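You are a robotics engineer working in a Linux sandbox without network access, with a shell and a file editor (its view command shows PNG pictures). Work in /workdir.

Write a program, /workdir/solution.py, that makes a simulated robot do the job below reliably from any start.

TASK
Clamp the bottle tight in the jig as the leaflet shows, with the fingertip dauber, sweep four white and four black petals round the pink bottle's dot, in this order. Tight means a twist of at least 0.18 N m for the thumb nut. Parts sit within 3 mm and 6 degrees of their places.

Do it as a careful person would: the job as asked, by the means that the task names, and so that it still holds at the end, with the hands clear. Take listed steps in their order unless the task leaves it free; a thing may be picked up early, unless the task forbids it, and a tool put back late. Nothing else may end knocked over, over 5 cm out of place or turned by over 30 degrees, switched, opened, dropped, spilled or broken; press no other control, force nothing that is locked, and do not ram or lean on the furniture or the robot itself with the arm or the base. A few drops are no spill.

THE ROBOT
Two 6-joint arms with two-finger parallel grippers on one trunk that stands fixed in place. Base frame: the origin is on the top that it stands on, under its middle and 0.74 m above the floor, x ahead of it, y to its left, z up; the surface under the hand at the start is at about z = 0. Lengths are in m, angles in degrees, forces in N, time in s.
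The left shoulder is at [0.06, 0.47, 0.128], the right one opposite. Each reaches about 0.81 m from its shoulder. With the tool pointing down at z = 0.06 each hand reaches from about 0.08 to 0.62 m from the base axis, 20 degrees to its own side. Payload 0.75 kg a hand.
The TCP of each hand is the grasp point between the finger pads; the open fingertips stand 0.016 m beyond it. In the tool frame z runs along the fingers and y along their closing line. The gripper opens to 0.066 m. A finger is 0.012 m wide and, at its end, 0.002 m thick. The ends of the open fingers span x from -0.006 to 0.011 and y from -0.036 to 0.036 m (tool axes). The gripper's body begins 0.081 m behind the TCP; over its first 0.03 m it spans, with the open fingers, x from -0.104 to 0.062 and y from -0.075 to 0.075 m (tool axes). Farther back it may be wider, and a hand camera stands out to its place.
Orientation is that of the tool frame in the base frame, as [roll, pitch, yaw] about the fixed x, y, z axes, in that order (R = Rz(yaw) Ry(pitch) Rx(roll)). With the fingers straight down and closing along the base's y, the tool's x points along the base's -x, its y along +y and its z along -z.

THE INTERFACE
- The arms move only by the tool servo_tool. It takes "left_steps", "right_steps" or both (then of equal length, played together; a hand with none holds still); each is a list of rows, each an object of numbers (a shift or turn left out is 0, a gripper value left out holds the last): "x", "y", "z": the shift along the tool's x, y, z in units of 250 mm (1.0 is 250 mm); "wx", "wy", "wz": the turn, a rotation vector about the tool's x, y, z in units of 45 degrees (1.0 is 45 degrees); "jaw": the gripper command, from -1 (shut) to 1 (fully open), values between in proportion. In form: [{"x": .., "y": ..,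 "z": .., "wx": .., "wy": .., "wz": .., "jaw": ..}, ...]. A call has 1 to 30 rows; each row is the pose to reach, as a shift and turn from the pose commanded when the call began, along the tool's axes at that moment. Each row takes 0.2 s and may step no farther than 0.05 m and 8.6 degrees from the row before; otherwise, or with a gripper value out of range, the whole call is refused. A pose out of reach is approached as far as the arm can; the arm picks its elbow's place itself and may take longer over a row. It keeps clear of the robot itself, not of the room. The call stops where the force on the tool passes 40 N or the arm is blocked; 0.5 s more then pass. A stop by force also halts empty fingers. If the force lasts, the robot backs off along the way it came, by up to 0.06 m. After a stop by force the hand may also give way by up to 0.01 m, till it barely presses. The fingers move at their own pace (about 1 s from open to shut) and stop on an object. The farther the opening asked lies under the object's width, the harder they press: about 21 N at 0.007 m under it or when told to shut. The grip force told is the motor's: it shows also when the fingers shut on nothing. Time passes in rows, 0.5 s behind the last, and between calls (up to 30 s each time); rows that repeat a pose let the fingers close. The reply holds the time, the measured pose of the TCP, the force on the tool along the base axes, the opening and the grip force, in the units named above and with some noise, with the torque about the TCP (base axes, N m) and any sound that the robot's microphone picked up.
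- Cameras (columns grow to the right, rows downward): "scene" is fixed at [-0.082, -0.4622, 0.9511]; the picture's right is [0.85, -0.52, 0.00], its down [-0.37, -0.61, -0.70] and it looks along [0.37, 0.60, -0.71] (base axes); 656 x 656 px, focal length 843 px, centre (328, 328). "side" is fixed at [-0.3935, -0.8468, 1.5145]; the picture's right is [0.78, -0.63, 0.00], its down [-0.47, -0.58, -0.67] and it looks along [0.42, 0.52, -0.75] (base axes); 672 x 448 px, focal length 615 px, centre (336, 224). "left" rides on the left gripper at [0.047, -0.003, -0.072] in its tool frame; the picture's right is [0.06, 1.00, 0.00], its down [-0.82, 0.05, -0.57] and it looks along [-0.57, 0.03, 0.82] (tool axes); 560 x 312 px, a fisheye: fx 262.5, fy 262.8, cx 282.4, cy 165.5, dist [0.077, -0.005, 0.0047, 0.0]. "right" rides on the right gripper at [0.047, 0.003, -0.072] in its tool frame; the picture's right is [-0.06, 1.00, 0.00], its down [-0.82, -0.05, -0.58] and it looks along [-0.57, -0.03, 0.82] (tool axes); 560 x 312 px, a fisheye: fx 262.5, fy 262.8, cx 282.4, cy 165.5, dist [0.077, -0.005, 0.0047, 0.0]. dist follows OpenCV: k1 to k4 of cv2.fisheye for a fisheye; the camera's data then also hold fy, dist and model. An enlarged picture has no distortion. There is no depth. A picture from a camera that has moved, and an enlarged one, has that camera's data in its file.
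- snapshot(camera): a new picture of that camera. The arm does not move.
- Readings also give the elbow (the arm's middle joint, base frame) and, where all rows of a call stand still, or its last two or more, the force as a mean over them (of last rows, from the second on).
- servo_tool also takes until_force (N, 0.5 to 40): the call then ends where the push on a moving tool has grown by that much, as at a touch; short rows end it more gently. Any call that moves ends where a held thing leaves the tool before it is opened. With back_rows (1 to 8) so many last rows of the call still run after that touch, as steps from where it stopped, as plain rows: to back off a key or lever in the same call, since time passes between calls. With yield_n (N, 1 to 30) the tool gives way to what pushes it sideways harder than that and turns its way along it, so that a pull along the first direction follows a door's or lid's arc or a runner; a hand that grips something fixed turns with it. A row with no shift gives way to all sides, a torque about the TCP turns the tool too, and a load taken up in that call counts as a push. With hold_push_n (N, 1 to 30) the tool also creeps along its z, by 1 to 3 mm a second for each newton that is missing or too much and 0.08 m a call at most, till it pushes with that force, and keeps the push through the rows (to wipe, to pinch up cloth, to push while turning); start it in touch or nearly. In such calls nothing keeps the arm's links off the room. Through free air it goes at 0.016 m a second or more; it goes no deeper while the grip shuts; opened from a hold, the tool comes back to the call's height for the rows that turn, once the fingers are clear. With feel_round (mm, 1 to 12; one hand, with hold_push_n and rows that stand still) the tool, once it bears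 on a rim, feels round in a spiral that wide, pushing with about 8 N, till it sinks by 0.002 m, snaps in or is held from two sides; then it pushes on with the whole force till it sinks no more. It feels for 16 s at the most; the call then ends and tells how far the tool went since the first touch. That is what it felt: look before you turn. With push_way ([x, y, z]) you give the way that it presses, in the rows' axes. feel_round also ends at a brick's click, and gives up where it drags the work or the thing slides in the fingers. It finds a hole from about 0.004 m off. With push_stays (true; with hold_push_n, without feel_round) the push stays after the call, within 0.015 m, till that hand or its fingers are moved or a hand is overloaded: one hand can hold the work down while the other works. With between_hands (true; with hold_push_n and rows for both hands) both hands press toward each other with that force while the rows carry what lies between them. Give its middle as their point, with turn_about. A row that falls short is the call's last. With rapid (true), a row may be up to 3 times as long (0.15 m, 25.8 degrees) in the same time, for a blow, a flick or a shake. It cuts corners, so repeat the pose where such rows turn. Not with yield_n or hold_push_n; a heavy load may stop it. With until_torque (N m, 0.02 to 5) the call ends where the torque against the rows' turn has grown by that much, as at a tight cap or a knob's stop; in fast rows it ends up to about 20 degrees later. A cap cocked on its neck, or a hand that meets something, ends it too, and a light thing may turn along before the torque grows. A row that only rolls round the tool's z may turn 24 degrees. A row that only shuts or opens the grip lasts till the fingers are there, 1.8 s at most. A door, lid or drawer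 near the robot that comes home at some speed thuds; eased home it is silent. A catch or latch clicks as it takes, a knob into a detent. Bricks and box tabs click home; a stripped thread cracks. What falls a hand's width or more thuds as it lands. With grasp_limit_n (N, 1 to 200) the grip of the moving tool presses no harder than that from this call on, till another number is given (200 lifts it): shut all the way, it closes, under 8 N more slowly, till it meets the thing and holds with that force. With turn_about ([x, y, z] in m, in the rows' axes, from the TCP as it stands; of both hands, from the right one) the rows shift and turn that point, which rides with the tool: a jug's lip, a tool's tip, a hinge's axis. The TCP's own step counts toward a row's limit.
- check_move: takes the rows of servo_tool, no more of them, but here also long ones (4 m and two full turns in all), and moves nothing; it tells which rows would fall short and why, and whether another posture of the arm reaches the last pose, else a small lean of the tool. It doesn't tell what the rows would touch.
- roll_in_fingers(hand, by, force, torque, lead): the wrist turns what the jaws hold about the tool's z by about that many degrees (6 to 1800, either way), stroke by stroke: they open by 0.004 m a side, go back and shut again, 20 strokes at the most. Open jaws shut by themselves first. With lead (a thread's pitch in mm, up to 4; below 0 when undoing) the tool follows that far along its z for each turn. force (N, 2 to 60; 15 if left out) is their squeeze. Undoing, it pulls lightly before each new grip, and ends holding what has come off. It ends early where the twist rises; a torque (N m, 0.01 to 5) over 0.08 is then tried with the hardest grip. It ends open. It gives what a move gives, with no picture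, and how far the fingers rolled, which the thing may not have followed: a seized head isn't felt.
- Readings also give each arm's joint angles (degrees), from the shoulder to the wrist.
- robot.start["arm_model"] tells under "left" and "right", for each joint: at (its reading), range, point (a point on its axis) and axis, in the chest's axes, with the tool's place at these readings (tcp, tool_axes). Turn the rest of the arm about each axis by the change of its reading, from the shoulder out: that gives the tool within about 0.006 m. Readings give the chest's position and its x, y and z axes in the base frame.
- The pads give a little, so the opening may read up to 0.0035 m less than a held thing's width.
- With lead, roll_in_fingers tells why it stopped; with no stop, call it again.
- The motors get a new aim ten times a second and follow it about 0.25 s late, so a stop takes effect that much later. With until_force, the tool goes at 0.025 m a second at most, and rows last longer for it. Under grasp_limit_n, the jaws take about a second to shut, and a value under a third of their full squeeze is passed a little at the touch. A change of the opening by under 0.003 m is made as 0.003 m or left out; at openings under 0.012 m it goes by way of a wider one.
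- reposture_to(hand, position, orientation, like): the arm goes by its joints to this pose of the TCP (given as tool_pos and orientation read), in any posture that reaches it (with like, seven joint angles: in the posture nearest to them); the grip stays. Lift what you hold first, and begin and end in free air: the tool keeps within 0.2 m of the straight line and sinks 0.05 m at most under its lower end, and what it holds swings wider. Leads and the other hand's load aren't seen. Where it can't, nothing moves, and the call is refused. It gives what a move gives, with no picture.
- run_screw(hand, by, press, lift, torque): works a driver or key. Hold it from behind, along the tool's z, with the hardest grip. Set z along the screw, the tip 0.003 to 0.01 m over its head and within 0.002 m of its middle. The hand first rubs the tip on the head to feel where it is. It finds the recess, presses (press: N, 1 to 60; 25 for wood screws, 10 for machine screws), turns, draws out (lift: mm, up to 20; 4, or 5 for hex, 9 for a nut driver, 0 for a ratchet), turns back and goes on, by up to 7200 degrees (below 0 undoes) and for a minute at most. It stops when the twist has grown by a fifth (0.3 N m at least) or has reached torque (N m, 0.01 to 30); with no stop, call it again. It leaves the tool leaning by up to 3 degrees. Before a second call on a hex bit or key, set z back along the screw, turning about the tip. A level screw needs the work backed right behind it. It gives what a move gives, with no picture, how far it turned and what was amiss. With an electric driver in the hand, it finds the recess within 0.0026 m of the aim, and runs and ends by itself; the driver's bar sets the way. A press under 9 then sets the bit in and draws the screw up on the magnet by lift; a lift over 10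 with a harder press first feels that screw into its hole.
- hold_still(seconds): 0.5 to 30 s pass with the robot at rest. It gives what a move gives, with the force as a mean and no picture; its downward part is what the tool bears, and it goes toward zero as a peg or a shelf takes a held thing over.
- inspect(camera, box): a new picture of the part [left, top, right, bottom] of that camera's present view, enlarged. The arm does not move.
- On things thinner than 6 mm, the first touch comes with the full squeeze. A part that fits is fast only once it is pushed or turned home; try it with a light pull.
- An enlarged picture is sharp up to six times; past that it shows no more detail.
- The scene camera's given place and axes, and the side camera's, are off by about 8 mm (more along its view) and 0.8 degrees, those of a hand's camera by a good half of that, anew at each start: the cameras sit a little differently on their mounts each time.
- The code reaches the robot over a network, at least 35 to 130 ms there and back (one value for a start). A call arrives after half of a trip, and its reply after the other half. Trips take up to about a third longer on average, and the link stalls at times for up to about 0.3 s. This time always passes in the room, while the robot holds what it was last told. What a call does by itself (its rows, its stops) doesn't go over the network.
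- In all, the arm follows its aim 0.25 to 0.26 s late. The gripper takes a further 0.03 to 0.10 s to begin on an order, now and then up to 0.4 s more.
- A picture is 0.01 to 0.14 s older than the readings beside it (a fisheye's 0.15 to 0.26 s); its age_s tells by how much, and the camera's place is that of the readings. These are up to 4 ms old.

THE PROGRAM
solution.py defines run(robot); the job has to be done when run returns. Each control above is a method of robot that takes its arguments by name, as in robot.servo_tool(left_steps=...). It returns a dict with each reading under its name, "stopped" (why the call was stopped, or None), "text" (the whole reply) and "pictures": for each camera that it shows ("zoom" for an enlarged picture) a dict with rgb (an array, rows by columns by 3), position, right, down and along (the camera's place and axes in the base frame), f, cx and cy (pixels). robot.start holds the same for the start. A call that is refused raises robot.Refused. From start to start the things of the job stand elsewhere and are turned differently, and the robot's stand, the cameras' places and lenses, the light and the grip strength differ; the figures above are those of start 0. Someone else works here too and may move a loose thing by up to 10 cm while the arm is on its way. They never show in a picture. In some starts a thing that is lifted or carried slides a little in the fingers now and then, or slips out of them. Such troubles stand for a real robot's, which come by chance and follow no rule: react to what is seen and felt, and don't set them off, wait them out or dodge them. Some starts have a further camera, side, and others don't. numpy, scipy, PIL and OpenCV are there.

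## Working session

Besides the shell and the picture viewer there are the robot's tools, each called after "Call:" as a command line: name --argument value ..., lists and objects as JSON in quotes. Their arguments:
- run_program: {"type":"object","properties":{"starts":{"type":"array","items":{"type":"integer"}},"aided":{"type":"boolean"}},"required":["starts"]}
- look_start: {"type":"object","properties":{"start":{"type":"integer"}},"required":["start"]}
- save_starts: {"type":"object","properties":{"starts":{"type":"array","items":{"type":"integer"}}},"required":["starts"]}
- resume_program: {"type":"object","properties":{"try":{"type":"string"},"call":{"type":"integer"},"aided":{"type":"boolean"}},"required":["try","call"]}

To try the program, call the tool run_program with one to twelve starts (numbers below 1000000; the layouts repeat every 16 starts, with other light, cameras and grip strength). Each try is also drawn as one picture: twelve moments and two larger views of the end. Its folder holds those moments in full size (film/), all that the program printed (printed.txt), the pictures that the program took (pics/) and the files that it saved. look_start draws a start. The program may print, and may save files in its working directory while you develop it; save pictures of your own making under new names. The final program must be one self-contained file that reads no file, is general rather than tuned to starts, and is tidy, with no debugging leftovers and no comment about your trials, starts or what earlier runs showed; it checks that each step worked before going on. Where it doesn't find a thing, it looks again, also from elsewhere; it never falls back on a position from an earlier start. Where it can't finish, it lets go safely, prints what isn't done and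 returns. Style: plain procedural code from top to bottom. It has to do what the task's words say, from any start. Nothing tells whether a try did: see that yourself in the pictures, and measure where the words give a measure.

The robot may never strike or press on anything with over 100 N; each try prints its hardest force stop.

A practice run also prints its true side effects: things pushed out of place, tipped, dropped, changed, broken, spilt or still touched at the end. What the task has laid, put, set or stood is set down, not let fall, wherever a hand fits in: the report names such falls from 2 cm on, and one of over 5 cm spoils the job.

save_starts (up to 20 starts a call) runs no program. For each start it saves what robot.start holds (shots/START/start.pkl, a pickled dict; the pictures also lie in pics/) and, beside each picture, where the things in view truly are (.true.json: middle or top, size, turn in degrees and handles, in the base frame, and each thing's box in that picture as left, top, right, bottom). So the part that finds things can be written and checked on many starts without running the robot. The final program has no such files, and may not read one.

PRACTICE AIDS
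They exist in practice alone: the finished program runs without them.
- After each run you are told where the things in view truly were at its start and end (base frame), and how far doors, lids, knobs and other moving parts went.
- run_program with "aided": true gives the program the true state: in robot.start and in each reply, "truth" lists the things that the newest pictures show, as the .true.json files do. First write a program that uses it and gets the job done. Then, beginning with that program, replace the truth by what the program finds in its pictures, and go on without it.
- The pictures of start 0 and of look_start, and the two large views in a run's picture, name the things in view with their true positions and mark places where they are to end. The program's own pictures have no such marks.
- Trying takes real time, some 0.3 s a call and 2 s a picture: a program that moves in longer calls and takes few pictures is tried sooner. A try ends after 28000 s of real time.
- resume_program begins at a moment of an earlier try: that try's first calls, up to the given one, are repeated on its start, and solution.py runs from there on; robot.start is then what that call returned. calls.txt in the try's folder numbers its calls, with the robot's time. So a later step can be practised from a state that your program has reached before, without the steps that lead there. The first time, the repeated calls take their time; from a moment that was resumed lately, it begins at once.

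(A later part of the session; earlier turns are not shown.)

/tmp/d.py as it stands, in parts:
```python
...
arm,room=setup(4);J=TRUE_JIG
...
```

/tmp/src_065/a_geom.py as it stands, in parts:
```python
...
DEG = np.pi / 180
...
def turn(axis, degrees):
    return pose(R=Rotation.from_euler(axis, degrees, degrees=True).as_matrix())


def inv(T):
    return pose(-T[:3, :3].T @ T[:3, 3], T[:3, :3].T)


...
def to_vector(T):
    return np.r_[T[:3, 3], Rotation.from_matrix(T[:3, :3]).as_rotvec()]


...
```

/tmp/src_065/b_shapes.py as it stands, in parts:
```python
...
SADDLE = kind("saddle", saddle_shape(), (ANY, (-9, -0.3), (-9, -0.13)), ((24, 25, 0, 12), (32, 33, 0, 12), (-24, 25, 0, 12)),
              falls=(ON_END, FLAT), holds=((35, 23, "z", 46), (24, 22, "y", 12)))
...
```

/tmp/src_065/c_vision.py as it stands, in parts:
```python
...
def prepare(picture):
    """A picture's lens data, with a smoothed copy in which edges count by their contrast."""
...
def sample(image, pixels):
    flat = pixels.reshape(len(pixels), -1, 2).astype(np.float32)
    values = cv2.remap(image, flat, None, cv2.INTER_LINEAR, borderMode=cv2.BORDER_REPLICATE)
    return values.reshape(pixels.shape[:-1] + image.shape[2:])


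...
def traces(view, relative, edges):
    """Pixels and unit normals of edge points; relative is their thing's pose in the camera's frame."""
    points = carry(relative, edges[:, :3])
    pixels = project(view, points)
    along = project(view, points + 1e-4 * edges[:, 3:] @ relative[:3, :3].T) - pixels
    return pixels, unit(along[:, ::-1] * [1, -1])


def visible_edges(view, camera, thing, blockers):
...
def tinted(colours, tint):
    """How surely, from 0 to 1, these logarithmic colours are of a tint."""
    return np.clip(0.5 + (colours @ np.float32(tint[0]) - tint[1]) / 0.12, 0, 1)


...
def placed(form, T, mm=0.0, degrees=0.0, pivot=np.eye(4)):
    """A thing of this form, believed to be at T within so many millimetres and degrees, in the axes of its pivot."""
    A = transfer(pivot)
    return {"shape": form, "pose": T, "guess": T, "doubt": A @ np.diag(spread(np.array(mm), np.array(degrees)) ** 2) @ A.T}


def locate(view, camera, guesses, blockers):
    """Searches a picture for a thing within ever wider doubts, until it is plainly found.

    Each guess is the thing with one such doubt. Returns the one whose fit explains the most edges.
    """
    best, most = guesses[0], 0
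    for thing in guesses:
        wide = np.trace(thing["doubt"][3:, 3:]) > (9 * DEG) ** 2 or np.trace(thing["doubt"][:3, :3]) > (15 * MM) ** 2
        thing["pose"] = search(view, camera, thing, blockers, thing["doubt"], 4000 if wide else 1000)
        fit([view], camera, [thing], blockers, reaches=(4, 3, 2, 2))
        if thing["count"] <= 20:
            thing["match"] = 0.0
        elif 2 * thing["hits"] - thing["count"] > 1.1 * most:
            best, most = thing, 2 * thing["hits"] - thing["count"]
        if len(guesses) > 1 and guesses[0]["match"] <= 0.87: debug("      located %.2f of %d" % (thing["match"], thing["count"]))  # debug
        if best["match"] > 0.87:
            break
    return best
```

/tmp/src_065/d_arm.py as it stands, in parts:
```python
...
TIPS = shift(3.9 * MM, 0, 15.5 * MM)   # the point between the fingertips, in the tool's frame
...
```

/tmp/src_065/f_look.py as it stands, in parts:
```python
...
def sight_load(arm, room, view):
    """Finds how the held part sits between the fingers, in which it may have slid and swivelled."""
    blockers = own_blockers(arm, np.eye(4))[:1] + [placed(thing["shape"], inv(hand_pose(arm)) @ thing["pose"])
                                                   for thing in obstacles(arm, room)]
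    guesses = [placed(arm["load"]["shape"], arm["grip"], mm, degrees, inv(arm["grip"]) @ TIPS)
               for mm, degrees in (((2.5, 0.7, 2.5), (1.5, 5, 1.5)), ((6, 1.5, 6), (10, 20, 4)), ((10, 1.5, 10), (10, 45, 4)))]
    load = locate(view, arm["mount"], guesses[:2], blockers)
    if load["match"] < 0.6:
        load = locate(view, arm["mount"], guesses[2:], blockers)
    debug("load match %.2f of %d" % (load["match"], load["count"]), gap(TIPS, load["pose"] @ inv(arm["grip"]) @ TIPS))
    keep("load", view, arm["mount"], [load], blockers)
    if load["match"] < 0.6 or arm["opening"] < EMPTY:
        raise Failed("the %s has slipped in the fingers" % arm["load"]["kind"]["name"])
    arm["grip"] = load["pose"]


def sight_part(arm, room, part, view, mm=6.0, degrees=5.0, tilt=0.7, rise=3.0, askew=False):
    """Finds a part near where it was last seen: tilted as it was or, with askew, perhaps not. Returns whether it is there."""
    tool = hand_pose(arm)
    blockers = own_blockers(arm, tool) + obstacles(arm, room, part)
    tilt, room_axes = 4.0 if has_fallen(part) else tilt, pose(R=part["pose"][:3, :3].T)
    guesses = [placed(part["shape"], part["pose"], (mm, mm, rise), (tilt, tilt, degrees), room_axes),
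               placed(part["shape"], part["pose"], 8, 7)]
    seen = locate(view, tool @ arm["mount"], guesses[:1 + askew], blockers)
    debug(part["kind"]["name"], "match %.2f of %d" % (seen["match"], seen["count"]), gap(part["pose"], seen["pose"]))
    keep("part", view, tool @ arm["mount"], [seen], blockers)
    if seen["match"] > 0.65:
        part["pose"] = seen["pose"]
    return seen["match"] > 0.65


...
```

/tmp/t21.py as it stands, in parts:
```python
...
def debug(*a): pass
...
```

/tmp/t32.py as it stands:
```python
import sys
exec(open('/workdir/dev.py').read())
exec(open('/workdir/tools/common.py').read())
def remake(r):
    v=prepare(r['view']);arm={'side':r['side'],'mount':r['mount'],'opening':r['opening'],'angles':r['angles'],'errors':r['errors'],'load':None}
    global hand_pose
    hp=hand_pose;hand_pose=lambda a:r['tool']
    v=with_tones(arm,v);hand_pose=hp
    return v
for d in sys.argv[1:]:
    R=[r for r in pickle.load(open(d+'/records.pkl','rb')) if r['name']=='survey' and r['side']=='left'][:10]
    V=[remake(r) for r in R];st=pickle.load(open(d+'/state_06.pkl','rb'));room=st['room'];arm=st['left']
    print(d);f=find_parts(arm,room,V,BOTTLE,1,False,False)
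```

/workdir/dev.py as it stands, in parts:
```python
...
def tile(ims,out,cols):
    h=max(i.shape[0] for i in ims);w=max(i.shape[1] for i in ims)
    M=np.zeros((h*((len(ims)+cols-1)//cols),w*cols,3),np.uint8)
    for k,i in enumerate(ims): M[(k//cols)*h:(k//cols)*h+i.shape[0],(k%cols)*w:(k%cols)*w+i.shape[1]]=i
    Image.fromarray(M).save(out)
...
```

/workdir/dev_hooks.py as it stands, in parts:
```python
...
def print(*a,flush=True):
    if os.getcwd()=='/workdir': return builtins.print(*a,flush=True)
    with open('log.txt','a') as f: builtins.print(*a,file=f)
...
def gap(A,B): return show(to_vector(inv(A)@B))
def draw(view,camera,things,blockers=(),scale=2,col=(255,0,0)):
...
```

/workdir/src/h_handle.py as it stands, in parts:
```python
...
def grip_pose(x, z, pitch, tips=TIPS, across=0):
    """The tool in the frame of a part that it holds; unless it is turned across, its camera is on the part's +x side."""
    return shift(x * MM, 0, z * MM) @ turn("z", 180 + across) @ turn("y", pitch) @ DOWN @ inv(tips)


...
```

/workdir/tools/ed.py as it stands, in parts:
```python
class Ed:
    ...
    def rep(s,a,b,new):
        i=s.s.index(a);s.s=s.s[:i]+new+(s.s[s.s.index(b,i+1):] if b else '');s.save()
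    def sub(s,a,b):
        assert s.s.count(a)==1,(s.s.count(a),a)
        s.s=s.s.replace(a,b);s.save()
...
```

```bash
cd /workdir; python3 - <<'E'
import sys; sys.path.insert(0,'tools')
from ed import Ed
e=Ed('c_vision.py')
e.sub('''def locate(view, camera, guesses, blockers):''','''def tinge(view, camera, thing, blockers):
    """The share of a thing's edges that have its tint, if it has one, on either side."""
    edges, tint = visible_edges(view, camera, thing, blockers), thing["shape"]["tint"]
    if not tint or not len(edges):
        return 1.0
    pixels, normals = traces(view, inv(camera) @ thing["pose"], edges)
    return np.max([tinted(sample(view["image"], pixels + side * normals), tint) for side in (2, -2)], 0).mean()


def locate(view, camera, guesses, blockers):''')
e.sub('''        if thing["count"] <= 20:
''','''        thing["tinge"] = tinge(view, camera, thing, blockers)  # debug
        if thing["count"] <= 20 or tinge(view, camera, thing, blockers) < 0.4:
''')
e=Ed('f_look.py')
e.rep('''    guesses = [placed(arm["load"]["shape"], arm["grip"], mm''','''    debug("load match''','''    doubts = [(0, (2.5, 0.7, 2.5), (1.5, 5, 1.5)), (0, (6, 1.5, 6), (10, 20, 4))]
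    doubts += [(swivel, (10, 1.5, 10), (10, 45, 4)) for swivel in (0, 110, -110)]
    guesses = [placed(arm["load"]["shape"], TIPS @ turn("y", swivel) @ inv(TIPS) @ arm["grip"], mm, degrees, inv(arm["grip"]) @ TIPS)
               for swivel, mm, degrees in doubts]
    load = locate(view, arm["mount"], guesses[:2], blockers)
    if load["match"] < 0.6 or np.linalg.norm(to_vector(inv(arm["grip"]) @ load["pose"])[3:]) > 25 * DEG:
        load = locate(view, arm["mount"], guesses[1:], blockers)
''')
e.sub('''debug("load match %.2f of %d" % (load["match"], load["count"]), gap(TIPS, load["pose"] @ inv(arm["grip"]) @ TIPS))''','''debug("load match %.2f of %d" % (load["match"], load["count"]), gap(TIPS, load["pose"] @ inv(arm["grip"]) @ TIPS), arm["load"]["kind"]["name"], "tinge %.2f" % load["tinge"])''')
e.sub('''(seen["match"], seen["count"]), gap(part["pose"], seen["pose"]))''','''(seen["match"], seen["count"]), gap(part["pose"], seen["pose"]), part["kind"]["name"], "tinge %.2f" % seen["tinge"])''')
E
ls runs/065_start45/pics | sed -n 25,50p | tr '\n' ' '
cat > /tmp/t37.py <<'E'
exec(open('/tmp/t32.py').read().split('for d in')[0])
import json
d='runs/065_start45'
st=pickle.load(open(d+'/state_07.pkl','rb'));arm=st['left'];room=st['room']
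lens=pickle.load(open(d+'/records.pkl','rb'))[-1]
lens=[r for r in pickle.load(open(d+'/records.pkl','rb')) if r['side']=='left'][0]['view']
def keep(name,view,camera,things,blockers=()): ims.append(draw(view,camera,things,blockers,1))
ims=[]
for f in sys.argv[1:]:
    v=prepare({**lens,'rgb':np.array(Image.open(f).convert('RGB'))})
    arm['load']={'shape':SADDLE['shape'],'kind':SADDLE};arm['opening']=10.9;arm['grip']=inv(grip_pose(24,25,0));room['parts']=[]
    try: sight_load(arm,room,v)
    except Failed as e: print(e)
tile(ims,'/tmp/a.png',3)
E
```

```text
017_right.json 017_right.png 020_right.json 020_right.png 022_right.json 022_right.png 025_right.json 025_right.png 028_right.json 028_right.png 030_right.json 030_right.png 033_right.json 033_right.png 035_right.json 035_right.png 037_right.json 037_right.png 040_right.json 040_right.png 043_right.json 043_right.png 049_left.json 049_left.png 050_zoom.json 050_zoom.png 
```

```bash
cd /workdir && ls && wc -l src/* && cat src/h_handle.py
```

```text
__pycache__
build.sh
dev.py
dev_hooks.py
dev_vis.py
last.sh
mont.py
pics
runs
shots
solution.py
src
start0
step.sh
sum.sh
tools
zs.py
    68 src/a_geom.py
   209 src/b_shapes.py
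   275 src/c_vision.py
   196 src/d_arm.py
   144 src/e_plan.py
   117 src/f_look.py
    95 src/g_find.py
   240 src/g_survey.py
   494 src/h_handle.py
    88 src/i_nuts.py
   299 src/j_paint.py
   133 src/k_main.py
  2358 total

# ---------------------------------------------------------------- taking a part

RESTAGING = 15      # what it costs, in a grasp's plan, to set a part down once more
HOPELESS = 90       # the cost from which on a grasp is not tried
SPARE = 12          # how much wider than a part the fingers open, in millimetres


def grip_pose(x, z, pitch, tips=TIPS, across=0):
    """The tool in the frame of a part that it holds; unless it is turned across, its camera is on the part's +x side."""
    return shift(x * MM, 0, z * MM) @ turn("z", 180 + across) @ turn("y", pitch) @ DOWN @ inv(tips)


def crampedness(arm, room, things, tool, opening):
    """A cost for working at a tool pose: it grows as room runs out there, just above it and on the way in."""
    way = [angles_for(arm, T) for T in (tool, shift(z=0.025) @ tool, tool @ shift(z=-0.04))]
    if any(angles is None for angles in way):
        return np.inf
    room_left, wrist = clearance(arm, room, np.array(way), things, opening).min() / MM, abs(way[0][5])
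    return 3 * max(10 - room_left, 0) + 10 * max(3 - room_left, 0) + wrist / 100 + max(wrist - 155, 0) / 2


def yaws_of(part):
    return range(0, 360, 30) if part["kind"] is NUT else (0, 180)


def best_turn(arm, room, part, place, grip, opening):
    """The cost of putting a part in its place with this grip, and the turn of the part that keeps it lowest."""
    things = obstacles(arm, room, part)
    return min((crampedness(arm, room, things, place @ turn("z", yaw) @ grip, opening), yaw) for yaw in yaws_of(part))


def awkwardness(tool, opening):
    """A cost for the hand's lean and for nearing the table: the farther behind the fingertips, the more room it wants."""
    points = hand_skin(round(opening))
    over_table = (carry(tool, points)[:, 2] + 0.12 * (points[:, 2] - TIPS[2, 3])).min() / MM
    return 0.2 * lean_of(tool) + 4 * max(lean_of(tool) - 53, 0) + 5 * max(1 - over_table, 0)


def best_posture(sort, grip, opening):
    """The cost of setting a part down out of this grip, and the posture to set it in: the nearer to upright, the better."""
    choices = [(40 * rank + awkwardness(posture @ turn("z", yaw) @ grip, opening), posture @ turn("z", yaw))
               for (rank, posture), yaw in product(enumerate(sort["postures"]), (0, 180))]
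    return min(choices, key=lambda choice: choice[0])


def righting_grips(sort, lying):
    """The grips for a part that lies in this pose, the best first, each with its cost and the width that it closes on.

    The hand leans one way to take the part and the other way to set it down, which turns the part by a quarter.
    """
    closing_lines, choices = {"x": turn("z", 90), "y": np.eye(4), "z": turn("x", 90)}, []
    for (x, z, axis, width), yaw, side, pitch in product(sort["holds"], (0, 180), (0, 180), np.arange(0, 360, 7.5)):
        tips = turn("z", yaw) @ shift(x * MM, 0, z * MM) @ closing_lines[axis] @ turn("z", side) @ turn("y", pitch) @ DOWN
        if lean_of(lying @ tips) < 62 and abs((lying @ tips)[2, 1]) < 0.35:
            for depth in (6, 2):
                grip = tips @ shift(z=depth * MM) @ inv(TIPS)
                sight = 0.15 * lean_of(lying @ grip @ turn("y", -35))
                cost = awkwardness(lying @ grip, width + SPARE) + best_posture(sort, grip, width + SPARE)[0] + sight + 6 - depth
                choices.append((cost, grip, width))
    return sorted(choices, key=lambda choice: choice[0])


def plan_righting(arm, room, part):
    """Chooses how to take a fallen part. Returns a plan as plan_grasp does."""
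    best, things = (2 * HOPELESS, part, None, 0), obstacles(arm, room, part)
    for cost, grip, width in righting_grips(part["kind"], part["pose"]):
        if cost < best[0]:
            cramped = max(crampedness(arm, room, things, part["pose"] @ grip @ shift(z=back), width + SPARE) for back in (0, -0.03))
            if cramped < HOPELESS / 2 and cost + 2 * cramped < best[0]:
                best = cost + 2 * cramped, part, grip, width
    debug("righting", where(room, part["pose"]), "%.1f" % best[0], best[3], best[2] is not None and (lean_of(part["pose"] @ best[2]), lean_of(best_posture(part["kind"], best[2], best[3] + SPARE)[1] @ best[2])))
    return best


def plan_grasp(arm, room, part, place):
    """Chooses how to take a part so that there is room for the hand here and, if possible, at its place.

    Turns the part's frame to suit. Returns the plan's cost, the part, the grip (None if there is none) and the width
    that it closes on.
    """
    if has_fallen(part):
        return plan_righting(arm, room, part)
    grips, things = part["kind"]["grips"], obstacles(arm, room, part)
    cants = (0,) if part["pose"][2, 3] > 2 * MM else (0, 8, -8, 15, -15, 22, -22, 28, -28)
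    choices = sorted((k * 1.5 + abs(pitch) * 0.2 + abs(cant) * 0.6, k, pitch, cant)
                     for k, pitch, cant in product(range(len(grips)), (0, 10, -10, 20, -20, 30, -30), cants))
    best, put_costs = (HOPELESS, 0, None, 0), {}
    for cost, k, pitch, cant in choices:
        if cost > best[0]:
            break
        x, z, across, width = grips[k]
        grip = grip_pose(x, z, pitch, across=across) @ TIPS @ turn("x", cant) @ inv(TIPS)
        if not cant and (k, pitch) not in put_costs:
            put_costs[k, pitch] = min(best_turn(arm, room, part, place, grip, width + SPARE)[0], 2 * RESTAGING)
        cost += RESTAGING if cant else put_costs[k, pitch]
        for yaw in yaws_of(part) if cost < best[0] else ():
            total = cost + crampedness(arm, room, things, part["pose"] @ turn("z", yaw) @ grip, width + SPARE)
            if total < best[0]:
                best = total, yaw, grip, width
                chosen = k, pitch, cant  # debug
    cost, yaw, grip, width = best
    debug("grasp", where(room, part["pose"])[[0, 1, 5]], "%.1f" % cost, yaw, chosen if cost < HOPELESS else None)
    part["pose"] = part["pose"] @ turn("z", yaw)
    return cost, part, grip, width


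def plan_way_to(arm, room, parts, place):
    """The plan for the handiest of these parts or, if all are hemmed in, for a loose neighbour that is in the way."""
    plans = [plan_grasp(arm, room, part, place) for part in parts]
    plan = min(plans, key=lambda plan: (plan[2] is None, plan[0]))
    if plan[2] is not None:
        return plan
    points = np.array([carry(part["pose"], part["kind"]["skin"]) for part in parts])
    others = [other for other in obstacles(arm, room, *parts) if "kind" in other and other["kind"]["grips"] and not other.get("fitted")]
    for other in sorted(others, key=lambda other: distance_to([other], points).min()):
        plan = plan_grasp(arm, room, other, place)
        if plan[2] is not None and distance_to([other], points).min() < 0.04:
            return plan
    raise Failed("there is no room to take the " + parts[0]["kind"]["name"])


def come_to_part(arm, room, parts, place):
    """Brings the open hand over one of these parts, or one in their way. Returns it, the grip and the width that it closes on."""
    for _ in range(3):
        _, part, grip, width = plan_way_to(arm, room, parts, place)
        set_opening(arm, width + SPARE, 4)
        travel(arm, room, part["pose"] @ grip @ shift(z=-0.06))
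        view = snapshot(arm)
        if sight_part(arm, room, part, view):
            return part, grip, width
        if not sight_part(arm, room, part, view, 18, 25, askew=True):
            break
    forget(room, part)
    raise Failed("the %s is not where it was" % part["kind"]["name"])


def rise_clear(arm, room):
    """Raises the hand until it, or what it holds, is clear of everything, as far as there is room above."""
    for _ in range(8):
        points = carry(hand_pose(arm), cargo_of(arm) if arm["load"] else hand_skin(round(arm["opening"])))
        if points[:, 2].min() > (0.02 if arm["load"] else 0.11) and distance_to(obstacles(arm, room), points[None])[0] > 0.006:
            return
        above = angles_for(arm, shift(z=0.02) @ hand_pose(arm))
        if above is None:
            return
        here, higher = clearance(arm, room, np.array([arm["angles"], above]), [], arm["opening"])
        if higher < min(here - MM, 4 * MM):
            return
        glide(arm, shift(z=0.02) @ hand_pose(arm), 8, rest=0)
        if arm["load"]:
            sight_load(arm, room, snapshot(arm))


def take(arm, room, parts, place):
    """Takes up one of these parts, or one in their way, and measures how it sits in the fingers."""
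    part, grip, width = come_to_part(arm, room, parts, place)
    name = part["kind"]["name"]
    settle(arm, part["pose"] @ grip @ shift(z=-0.06), (2, 1.5, 5), 1.0)
    glide(arm, part["pose"] @ grip @ shift(z=-0.012), 10)
    if not sight_part(arm, room, part, snapshot(arm), 2, 2):
        raise Failed("the %s is not where it was" % name)
    settle(arm, part["pose"] @ grip @ shift(z=-0.012), (2, 1.5, 5), 1.0)
    glide(arm, part["pose"] @ grip, 10)
    settle(arm, part["pose"] @ grip, (1.0, 1.0, 1.5), 1.0)
    debug("settled", gap(part["pose"] @ grip, hand_pose(arm)))
    if np.linalg.norm(to_vector(inv(part["pose"] @ grip) @ hand_pose(arm))[:3]) > 5 * MM:
        raise Failed("the hand does not get to the " + name)
    arm["grip"] = inv(hand_pose(arm)) @ part["pose"]
    set_opening(arm, 0, 3)
    debug("closed", arm["opening"], arm["reply"][arm["side"] + "_grip_force"])
    if not width - 5 < arm["opening"] < width + 6:
        forget(room, part)
        raise Failed("the fingers missed the " + name)
    arm["load"] = part
    sight_load(arm, room, snapshot(arm))
    glide(arm, shift(z=0.03) @ hand_pose(arm), 8)
    sight_load(arm, room, snapshot(arm))
    rise_clear(arm, room)


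# ---------------------------------------------------------------- setting a part down

BEARING = 8.0      # the upward force that shows a part to bear on something; the joints' friction reads as half of it


def off_place(arm, place):
    """How far the held part is from a place, in that place's axes."""
    return to_vector(inv(place) @ hand_pose(arm) @ arm["grip"])


def ease_down(arm, place, guided):
    """Lowers the held part toward a place in small steps that also mend its line, until it bears on something.

    From so many millimetres above the place on, it is guided by its slot or stud and has some play.
    """
    play_in_slot, last = spread(1.2, 1.0), np.inf
    for _ in range(160):
        off = off_place(arm, place)
        stalled = off[2] > last - 0.4 * MM
        if arm["force"][2] > (BEARING if stalled else BEARING + 5) or off[2] < -2.5 * MM:
            break
        if off[2] < (guided - 3) * MM:
            stray = off - off.clip(-play_in_slot, play_in_slot)
            down = 2.0 * MM if np.abs(stray[:2]).max() < 0.7 * MM else 0.7 * MM
        else:
            stray = off
            down = 1.5 * MM if np.abs(off[:2]).max() < 0.5 * MM else 0.4 * MM
        aim, last = off - stray * [0.5, 0.5, 0, 0.6, 0.6, 0.6] - [0, 0, down, 0, 0, 0], off[2]
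        glide(arm, place @ from_vector(aim) @ inv(arm["grip"]), rest=0)
    debug("eased", show(off), arm["force"])


def push_down(arm, force, rows, **options):
    play(arm, [{}] * rows, hold_push_n=force, push_way=(-hand_pose(arm)[2, :3]).tolist(), **options)


def draw_back(arm, height):
    """Draws the fingers back along their length until their tips are above a height."""
    for _ in range(4):
        tips = hand_pose(arm) @ TIPS
        if tips[2, 3] < height:
            glide(arm, hand_pose(arm) @ shift(z=(height + 0.008 - tips[2, 3]) / tips[2, 2]), 12)


def let_go(arm, spare=SPARE + 1):
    """Opens the fingers and draws them back until they are clear of the part."""
    part, arm["load"] = arm["load"], None
    part["pose"] = hand_pose(arm) @ arm["grip"]
    set_opening(arm, arm["opening"] + spare, 3)
    draw_back(arm, carry(part["pose"], part["kind"]["skin"])[:, 2].max() + 0.02)


def free_spot(arm, room, posture):
    """The roomiest place on the table near by where the held part can be set in a posture and be taken again."""
    sort, here = arm["load"]["kind"], hand_pose(arm)[:3, 3]
    things, opening = obstacles(arm, room), min(round(arm["opening"]) + 30, FULL_OPENING)
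    tool = posture @ inv(arm["grip"])
    next_grip = grip_pose(*sort["grips"][0][:2], 0) if posture[2, 2] > 0.9 else righting_grips(sort, posture)[0][1]
    spots = np.array([pose(arm["foot"]) @ turn("z", bearing) @ shift(radius) @ turn("z", yaw) for bearing, radius, yaw
                      in product(range(-79, 10, 6), np.arange(0.22, 0.37, 0.02), range(0, 360, 45))])
    cloud = np.concatenate([carry(posture, sort["skin"])] + [carry(T, hand_skin(opening)[::6]) for T in (tool, posture @ next_grip)])
    merits = distance_to(things + room["walls"], np.array([carry(spot, cloud) for spot in spots]))
    best = np.inf, None
    for count, k in enumerate(np.argsort(0.03 * np.linalg.norm(spots[:, :3, 3] - here, axis=1) - merits)[:300]):
        cost = sum(crampedness(arm, room, things, spots[k] @ T, opening) for T in (tool, tool @ shift(z=-0.06), posture @ next_grip))
        best = min(best, (cost, k), key=lambda choice: choice[0])
        if best[0] < count / 10:
            break
    debug("spot cost", best[0], count, merits[best[1]] if best[1] is not None else None)
    if best[0] > HOPELESS:
        raise Failed("there is no free spot for the " + sort["name"])
    return spots[best[1]]


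def set_aside(arm, room):
    """Sets the held part on a free spot of the table: upright, or as near to that as the grip allows."""
    part = arm["load"]
    posture = best_posture(part["kind"], inv(arm["grip"]), arm["opening"] + SPARE)[1]
    spot = free_spot(arm, room, posture)
    debug("set aside at", where(room, spot), 180 - lean_of(posture), lean_of(posture @ inv(arm["grip"])))
    travel(arm, room, shift(z=0.03) @ spot @ posture @ inv(arm["grip"]))
    for height in (0.02, 0.006):
        sight_load(arm, room, snapshot(arm))
        settle(arm, shift(z=height) @ spot, (4, 4, 2), 1.0, point=arm["grip"] @ inv(posture))
    push_down(arm, 3, 8)
    debug("down", gap(spot, hand_pose(arm) @ arm["grip"] @ inv(posture)))
    let_go(arm)
    spot = part["pose"] @ inv(posture)
    part["pose"] = shift(*spot[:2, 3]) @ turn("z", heading(spot)) @ posture


def fetch(arm, room, sort, place):
    """Takes a part of a sort with a grip that suits its place, if need be by way of a free spot.

    Returns the part's turn at that place.
    """
    parts = loose(room, sort)
    for _ in range(6):
        if not arm["load"]:
            take(arm, room, parts, place)
        if arm["load"]["kind"] is sort:
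            parts = [arm["load"]]
            cost, yaw = best_turn(arm, room, arm["load"], place, inv(arm["grip"]), arm["opening"] + SPARE)
            debug("fetched", cost, arm["grip"][:3, 2], arm["grip"][:3, 3] / MM)
            if cost < 2 * RESTAGING and abs(arm["grip"][1, 2]) < np.sin(7 * DEG) and lean_of(arm["grip"]) < 36:
                return turn("z", yaw)
        set_aside(arm, room)
    raise Failed("the hand gets no good hold of the " + sort["name"])


# ---------------------------------------------------------------- putting a part into the jig

def look_at_both(arm, room):
    """Measures the held part and the jig in one picture."""
    view = snapshot(arm)
    sight_load(arm, room, view)
    sight_jig(arm, room, view)
    keep("both", view, hand_pose(arm) @ arm["mount"], [room["jig"]], own_blockers(arm, hand_pose(arm)) + [p for p in room["parts"] if p is not arm["load"]])


def look_at_seated(arm, room, part):
    """Measures a part that the hand has let go of, if need be from higher up."""
    for mm in (2, 4, 8):
        view = snapshot(arm)
        sight_jig(arm, room, view)
        if sight_part(arm, room, part, view, mm, mm, mm / 2, askew=True):
            return
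        glide(arm, shift(z=0.02) @ hand_pose(arm))
    forget(room, part)
    raise Failed("the %s is not seen in its place" % part["kind"]["name"])


def is_seated(off):
    """Whether a part that is so far off its place sits in it; the limits leave a margin for what the camera may be off."""
    return np.linalg.norm(off[:2]) < 2.5 * MM and abs(off[2]) < 4.5 * MM and np.linalg.norm(off[3:]) < 5 * DEG


def put_in(arm, room, place, mouth):
    """Lowers the held part into its place in the jig, whose slot or stud begins mouth millimetres higher.

    Where the part bears on the rim, it feels round for its way in; failing that, it is lifted off and lined up again.
    Each miss turns it in the fingers, so after two it is set aside, to be taken anew.
    """
    part, guided = arm["load"], min(mouth, SHANK_TOP - place[2, 3] / MM)
    travel(arm, room, shift(z=(mouth + 22) * MM) @ place @ inv(arm["grip"]))
    for _ in range(2):
        look_at_both(arm, room)
        settle(arm, shift(z=(mouth + 7) * MM) @ place, point=arm["grip"])
        look_at_both(arm, room)
        ease_down(arm, place, guided)
        if off_place(arm, place)[2] > 3 * MM:
            push_down(arm, 3, 5, feel_round=3)
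            debug("felt", show(off_place(arm, place)), arm["force"], arm["reply"]["stopped"])
            ease_down(arm, place, guided)
        look_at_both(arm, room)
        debug("seen", show(off_place(arm, place)))
        if is_seated(off_place(arm, place)):
            let_go(arm)
            part["pose"] = place
            return
        glide(arm, shift(z=(mouth + 18) * MM - off_place(arm, place)[2]) @ hand_pose(arm), 5)
    sight_load(arm, room, snapshot(arm))
    set_aside(arm, room)
    raise Failed("the %s does not go into its place" % part["kind"]["name"])


def fit_part(arm, room, sort, seat, mouth):
    """Puts a part of a sort on its seat in the jig, unless it is there already, and sees that it sits. Returns the part."""
    place = room["jig"]["pose"] @ pose(np.array(seat) * MM)
    part = min(loose(room, sort), key=lambda part: np.linalg.norm(part["pose"][:2, 3] - place[:2, 3]))
    if not arm["load"] and not has_fallen(part) and np.linalg.norm(part["pose"][:2, 3] - place[:2, 3]) < 0.015:
        grip = grip_pose(*sort["grips"][0][:2], 0)
        part["pose"] = place = place @ turn("z", best_turn(arm, room, part, place, grip, arm["opening"])[1])
        travel(arm, room, place @ grip @ shift(z=-0.07))
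        look_at_seated(arm, room, part)
    if arm["load"] or not is_seated(to_vector(inv(place) @ part["pose"])):
        place = place @ fetch(arm, room, sort, place)
        part = arm["load"]
        part["pose"] = place      # should it leave the fingers near by, it is first looked for there
        put_in(arm, room, place, mouth)
        look_at_seated(arm, room, part)
    debug("SEATED", sort["name"], gap(place, part["pose"]))
    if not is_seated(to_vector(inv(place) @ part["pose"])):
        raise Failed("the %s does not sit right" % sort["name"])
    part["fitted"] = True
    return part


# ---------------------------------------------------------------- the bottle

CORNER = shift(8.5 * MM, 0, 15 * MM)   # the fingertips' corner, about which the pinched bottle swivels
NECK_PINCH = -28.0
AXIS = 72.5                            # the height of the bottle's axis in the jig
SETTLES_BACK = 0.7                     # how far the bottle goes toward its base as its neck comes down into the rest


def laid(jig, tilt):
    """The bottle's pose when it lies on the far saddle with its neck raised by so many degrees."""
    forward_by = 0.6 * max(tilt - 7, 0)
    return (jig["pose"] @ shift(0, (forward_by - 111) * MM, (AXIS + tilt / 15) * MM) @ turn("z", -90) @ turn("y", tilt)
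            @ shift(-111 * MM))


def pinched_at(arm):
    """The place (x, z) of the fingertips' corner on the held bottle, in millimetres."""
    return (inv(arm["grip"]) @ CORNER)[[0, 2], 3] / MM


def pinch_neck(arm, bottle, grip):
    settle(arm, bottle["pose"] @ grip, (1.5, 1.0, 1.5), 1.0)
    set_opening(arm, 0, 3)
    debug("closed", arm["opening"])
    if not 36 < arm["opening"] < 56:
        raise Failed("the fingers missed the bottle's neck")
    arm["load"], arm["grip"] = bottle, inv(hand_pose(arm)) @ bottle["pose"]


def take_bottle(arm, room, bottle):
    """The body is wider than the grip: the leaning hand pinches the neck, whose end then bears on the palm."""
    grip = grip_pose(NECK_PINCH, 0, 45, CORNER)
    set_opening(arm, FULL_OPENING, 4)
    travel(arm, room, shift(z=0.08) @ bottle["pose"] @ grip)
    for rise, mm in ((0.03, 6), (0.006, 3)):
        view = snapshot(arm)
        sight_jig(arm, room, view)
        if not sight_part(arm, room, bottle, view, mm, mm / 2):
            raise Failed("the bottle is not where it was")
        glide(arm, shift(z=rise) @ bottle["pose"] @ grip, 10)
    pinch_neck(arm, bottle, grip)
    arm["grip"] = inv(grip_pose(NECK_PINCH - 1.5, 0, 58, CORNER))
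    glide(arm, shift(z=0.075) @ bottle["pose"] @ shift(0.008) @ grip, 6)
    debug("lifted", arm["opening"])
    glide(arm, shift(z=0.13) @ bottle["pose"] @ shift(0.008) @ grip, 8)
    sight_load(arm, room, snapshot(arm))
    debug("held", arm["opening"], pinched_at(arm))


def lay_bottle(arm, room):
    """Sets the bottle's base into the far saddle, then lowers its neck while the hand comes upright."""
    jig, bottle = room["jig"], arm["load"]
    bottle["pose"] = laid(jig, 0)      # should it leave the fingers, it is first looked for there
    glide(arm, shift(z=0.035) @ laid(jig, 20) @ inv(arm["grip"]), 12)
    look_at_both(arm, room)
    settle(arm, shift(z=0.012) @ laid(jig, 20), (2, 2, 3), 1.0, point=arm["grip"])
    debug("over", show(off_place(arm, laid(jig, 20))), arm["opening"], pinched_at(arm))
    pinch, pitch = pinched_at(arm), np.arcsin(arm["grip"][2, 0]) / DEG
    path = [laid(jig, 20 - 11 * s ** 1.5) @ grip_pose(*pinch, pitch + (18 - pitch) * s, CORNER) for s in np.linspace(0, 1, 20)]
    follow(arm, inv(hand_pose(arm)) @ np.array([shift(z=0.008) @ path[0], shift(z=0.004) @ path[0]] + path))
    arm["grip"] = inv(grip_pose(*pinch, 18, CORNER))
    for tilt, ahead in ((7, 0), (3.5, 1.2), (0.8, 1.2)):
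        look_at_both(arm, room)
        debug("low", tilt, show(off_place(arm, laid(jig, 0))), arm["opening"], pinched_at(arm))
        grip = grip_pose(*pinched_at(arm), 8 + tilt, CORNER)
        settle(arm, laid(jig, tilt) @ shift(-ahead * MM) @ grip @ CORNER, (1, 1, 2), 1.5, tries=8, point=CORNER)
        arm["grip"] = inv(grip)
    debug("down", show(off_place(arm, laid(jig, 0))), arm["opening"], arm["force"])
    push_down(arm, 3, 5)
    debug("pushed", show(off_place(arm, laid(jig, 0))), arm["opening"])
    let_go(arm, 15)
    bottle["pose"] = laid(jig, 0)


def sight_laid_bottle(arm, room, bottle):
    """Looks across the jig at the bottle, which may also lie aslant. Returns how far it is from its place."""
    place = laid(room["jig"], 0)
    travel(arm, room, aimed(arm, carry(place, [-0.1, 0, 0]), 0.2, heading(room["jig"]["pose"]) + 180, 10))
    view = snapshot(arm)
    sight_jig(arm, room, view)
    bottle["pose"] = place
    record("laid", arm, view, room=pickle.dumps(room))
    if not sight_part(arm, room, bottle, view, 5, 0.5, 0.3, 0.7, askew=True):
        forget(room, bottle)
        raise Failed("the bottle is not seen in the jig")
    return to_vector(inv(place) @ bottle["pose"])


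def shift_bottle(arm, room, bottle, place):
    """Shifts the laid bottle to a place near by. Its neck is raised for that, as the saddles would else only rock."""
    grip = grip_pose(-50, 0, -8, CORNER)
    set_opening(arm, 58, 2)
    travel(arm, room, bottle["pose"] @ grip @ shift(z=-0.055))
    sight_jig(arm, room, snapshot(arm))
    glide(arm, bottle["pose"] @ grip, 8)
    pinch_neck(arm, bottle, grip)
    held, goal = hand_pose(arm) @ CORNER, (place @ inv(arm["grip"]) @ CORNER)[:3, 3]
    raised = max(held[2, 3], goal[2] + 5 * MM)
    for point in ([*held[:2, 3], raised], [*goal[:2], raised], goal + [0, 0, 1.5 * MM]):
        settle(arm, pose(point, held[:3, :3]), (0.5, 2, 1.5), 3, tries=8, point=CORNER)
        debug("slid", (hand_pose(arm) @ CORNER)[:3, 3] / MM - goal / MM, arm["force"]);truth(arm["robot"], "pink")
    push_down(arm, 3, 5)
    let_go(arm, 15)


def centre_bottle(arm, room, bottle):
    """Sees to it that the bottle lies midway between the end stops."""
    for limit in (1.2, 1.2, 1.2, 1.6, 1.6, 2.0):
        off = sight_laid_bottle(arm, room, bottle)
        debug("bottle off", show(off));truth(arm["robot"], "pink")
        if abs(off[0]) < limit * MM and is_seated(off) and abs(off[4]) < 2 * DEG:
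            return
        shift_bottle(arm, room, bottle, laid(room["jig"], 0) @ shift(-SETTLES_BACK * MM))
    raise Failed("the bottle does not lie midway between the end stops")


def fit_bottle(arm, room):
    """Lays the bottle into the saddles and the neck rest, unless it lies there already, and centres it."""
    bottle = loose(room, BOTTLE)[0]
    if not arm["load"] and not covers(room["jig"], bottle["pose"][:3, 3], 0):
        take_bottle(arm, room, bottle)
    if arm["load"]:
        lay_bottle(arm, room)
    centre_bottle(arm, room, bottle)
    bottle["fitted"] = True
```

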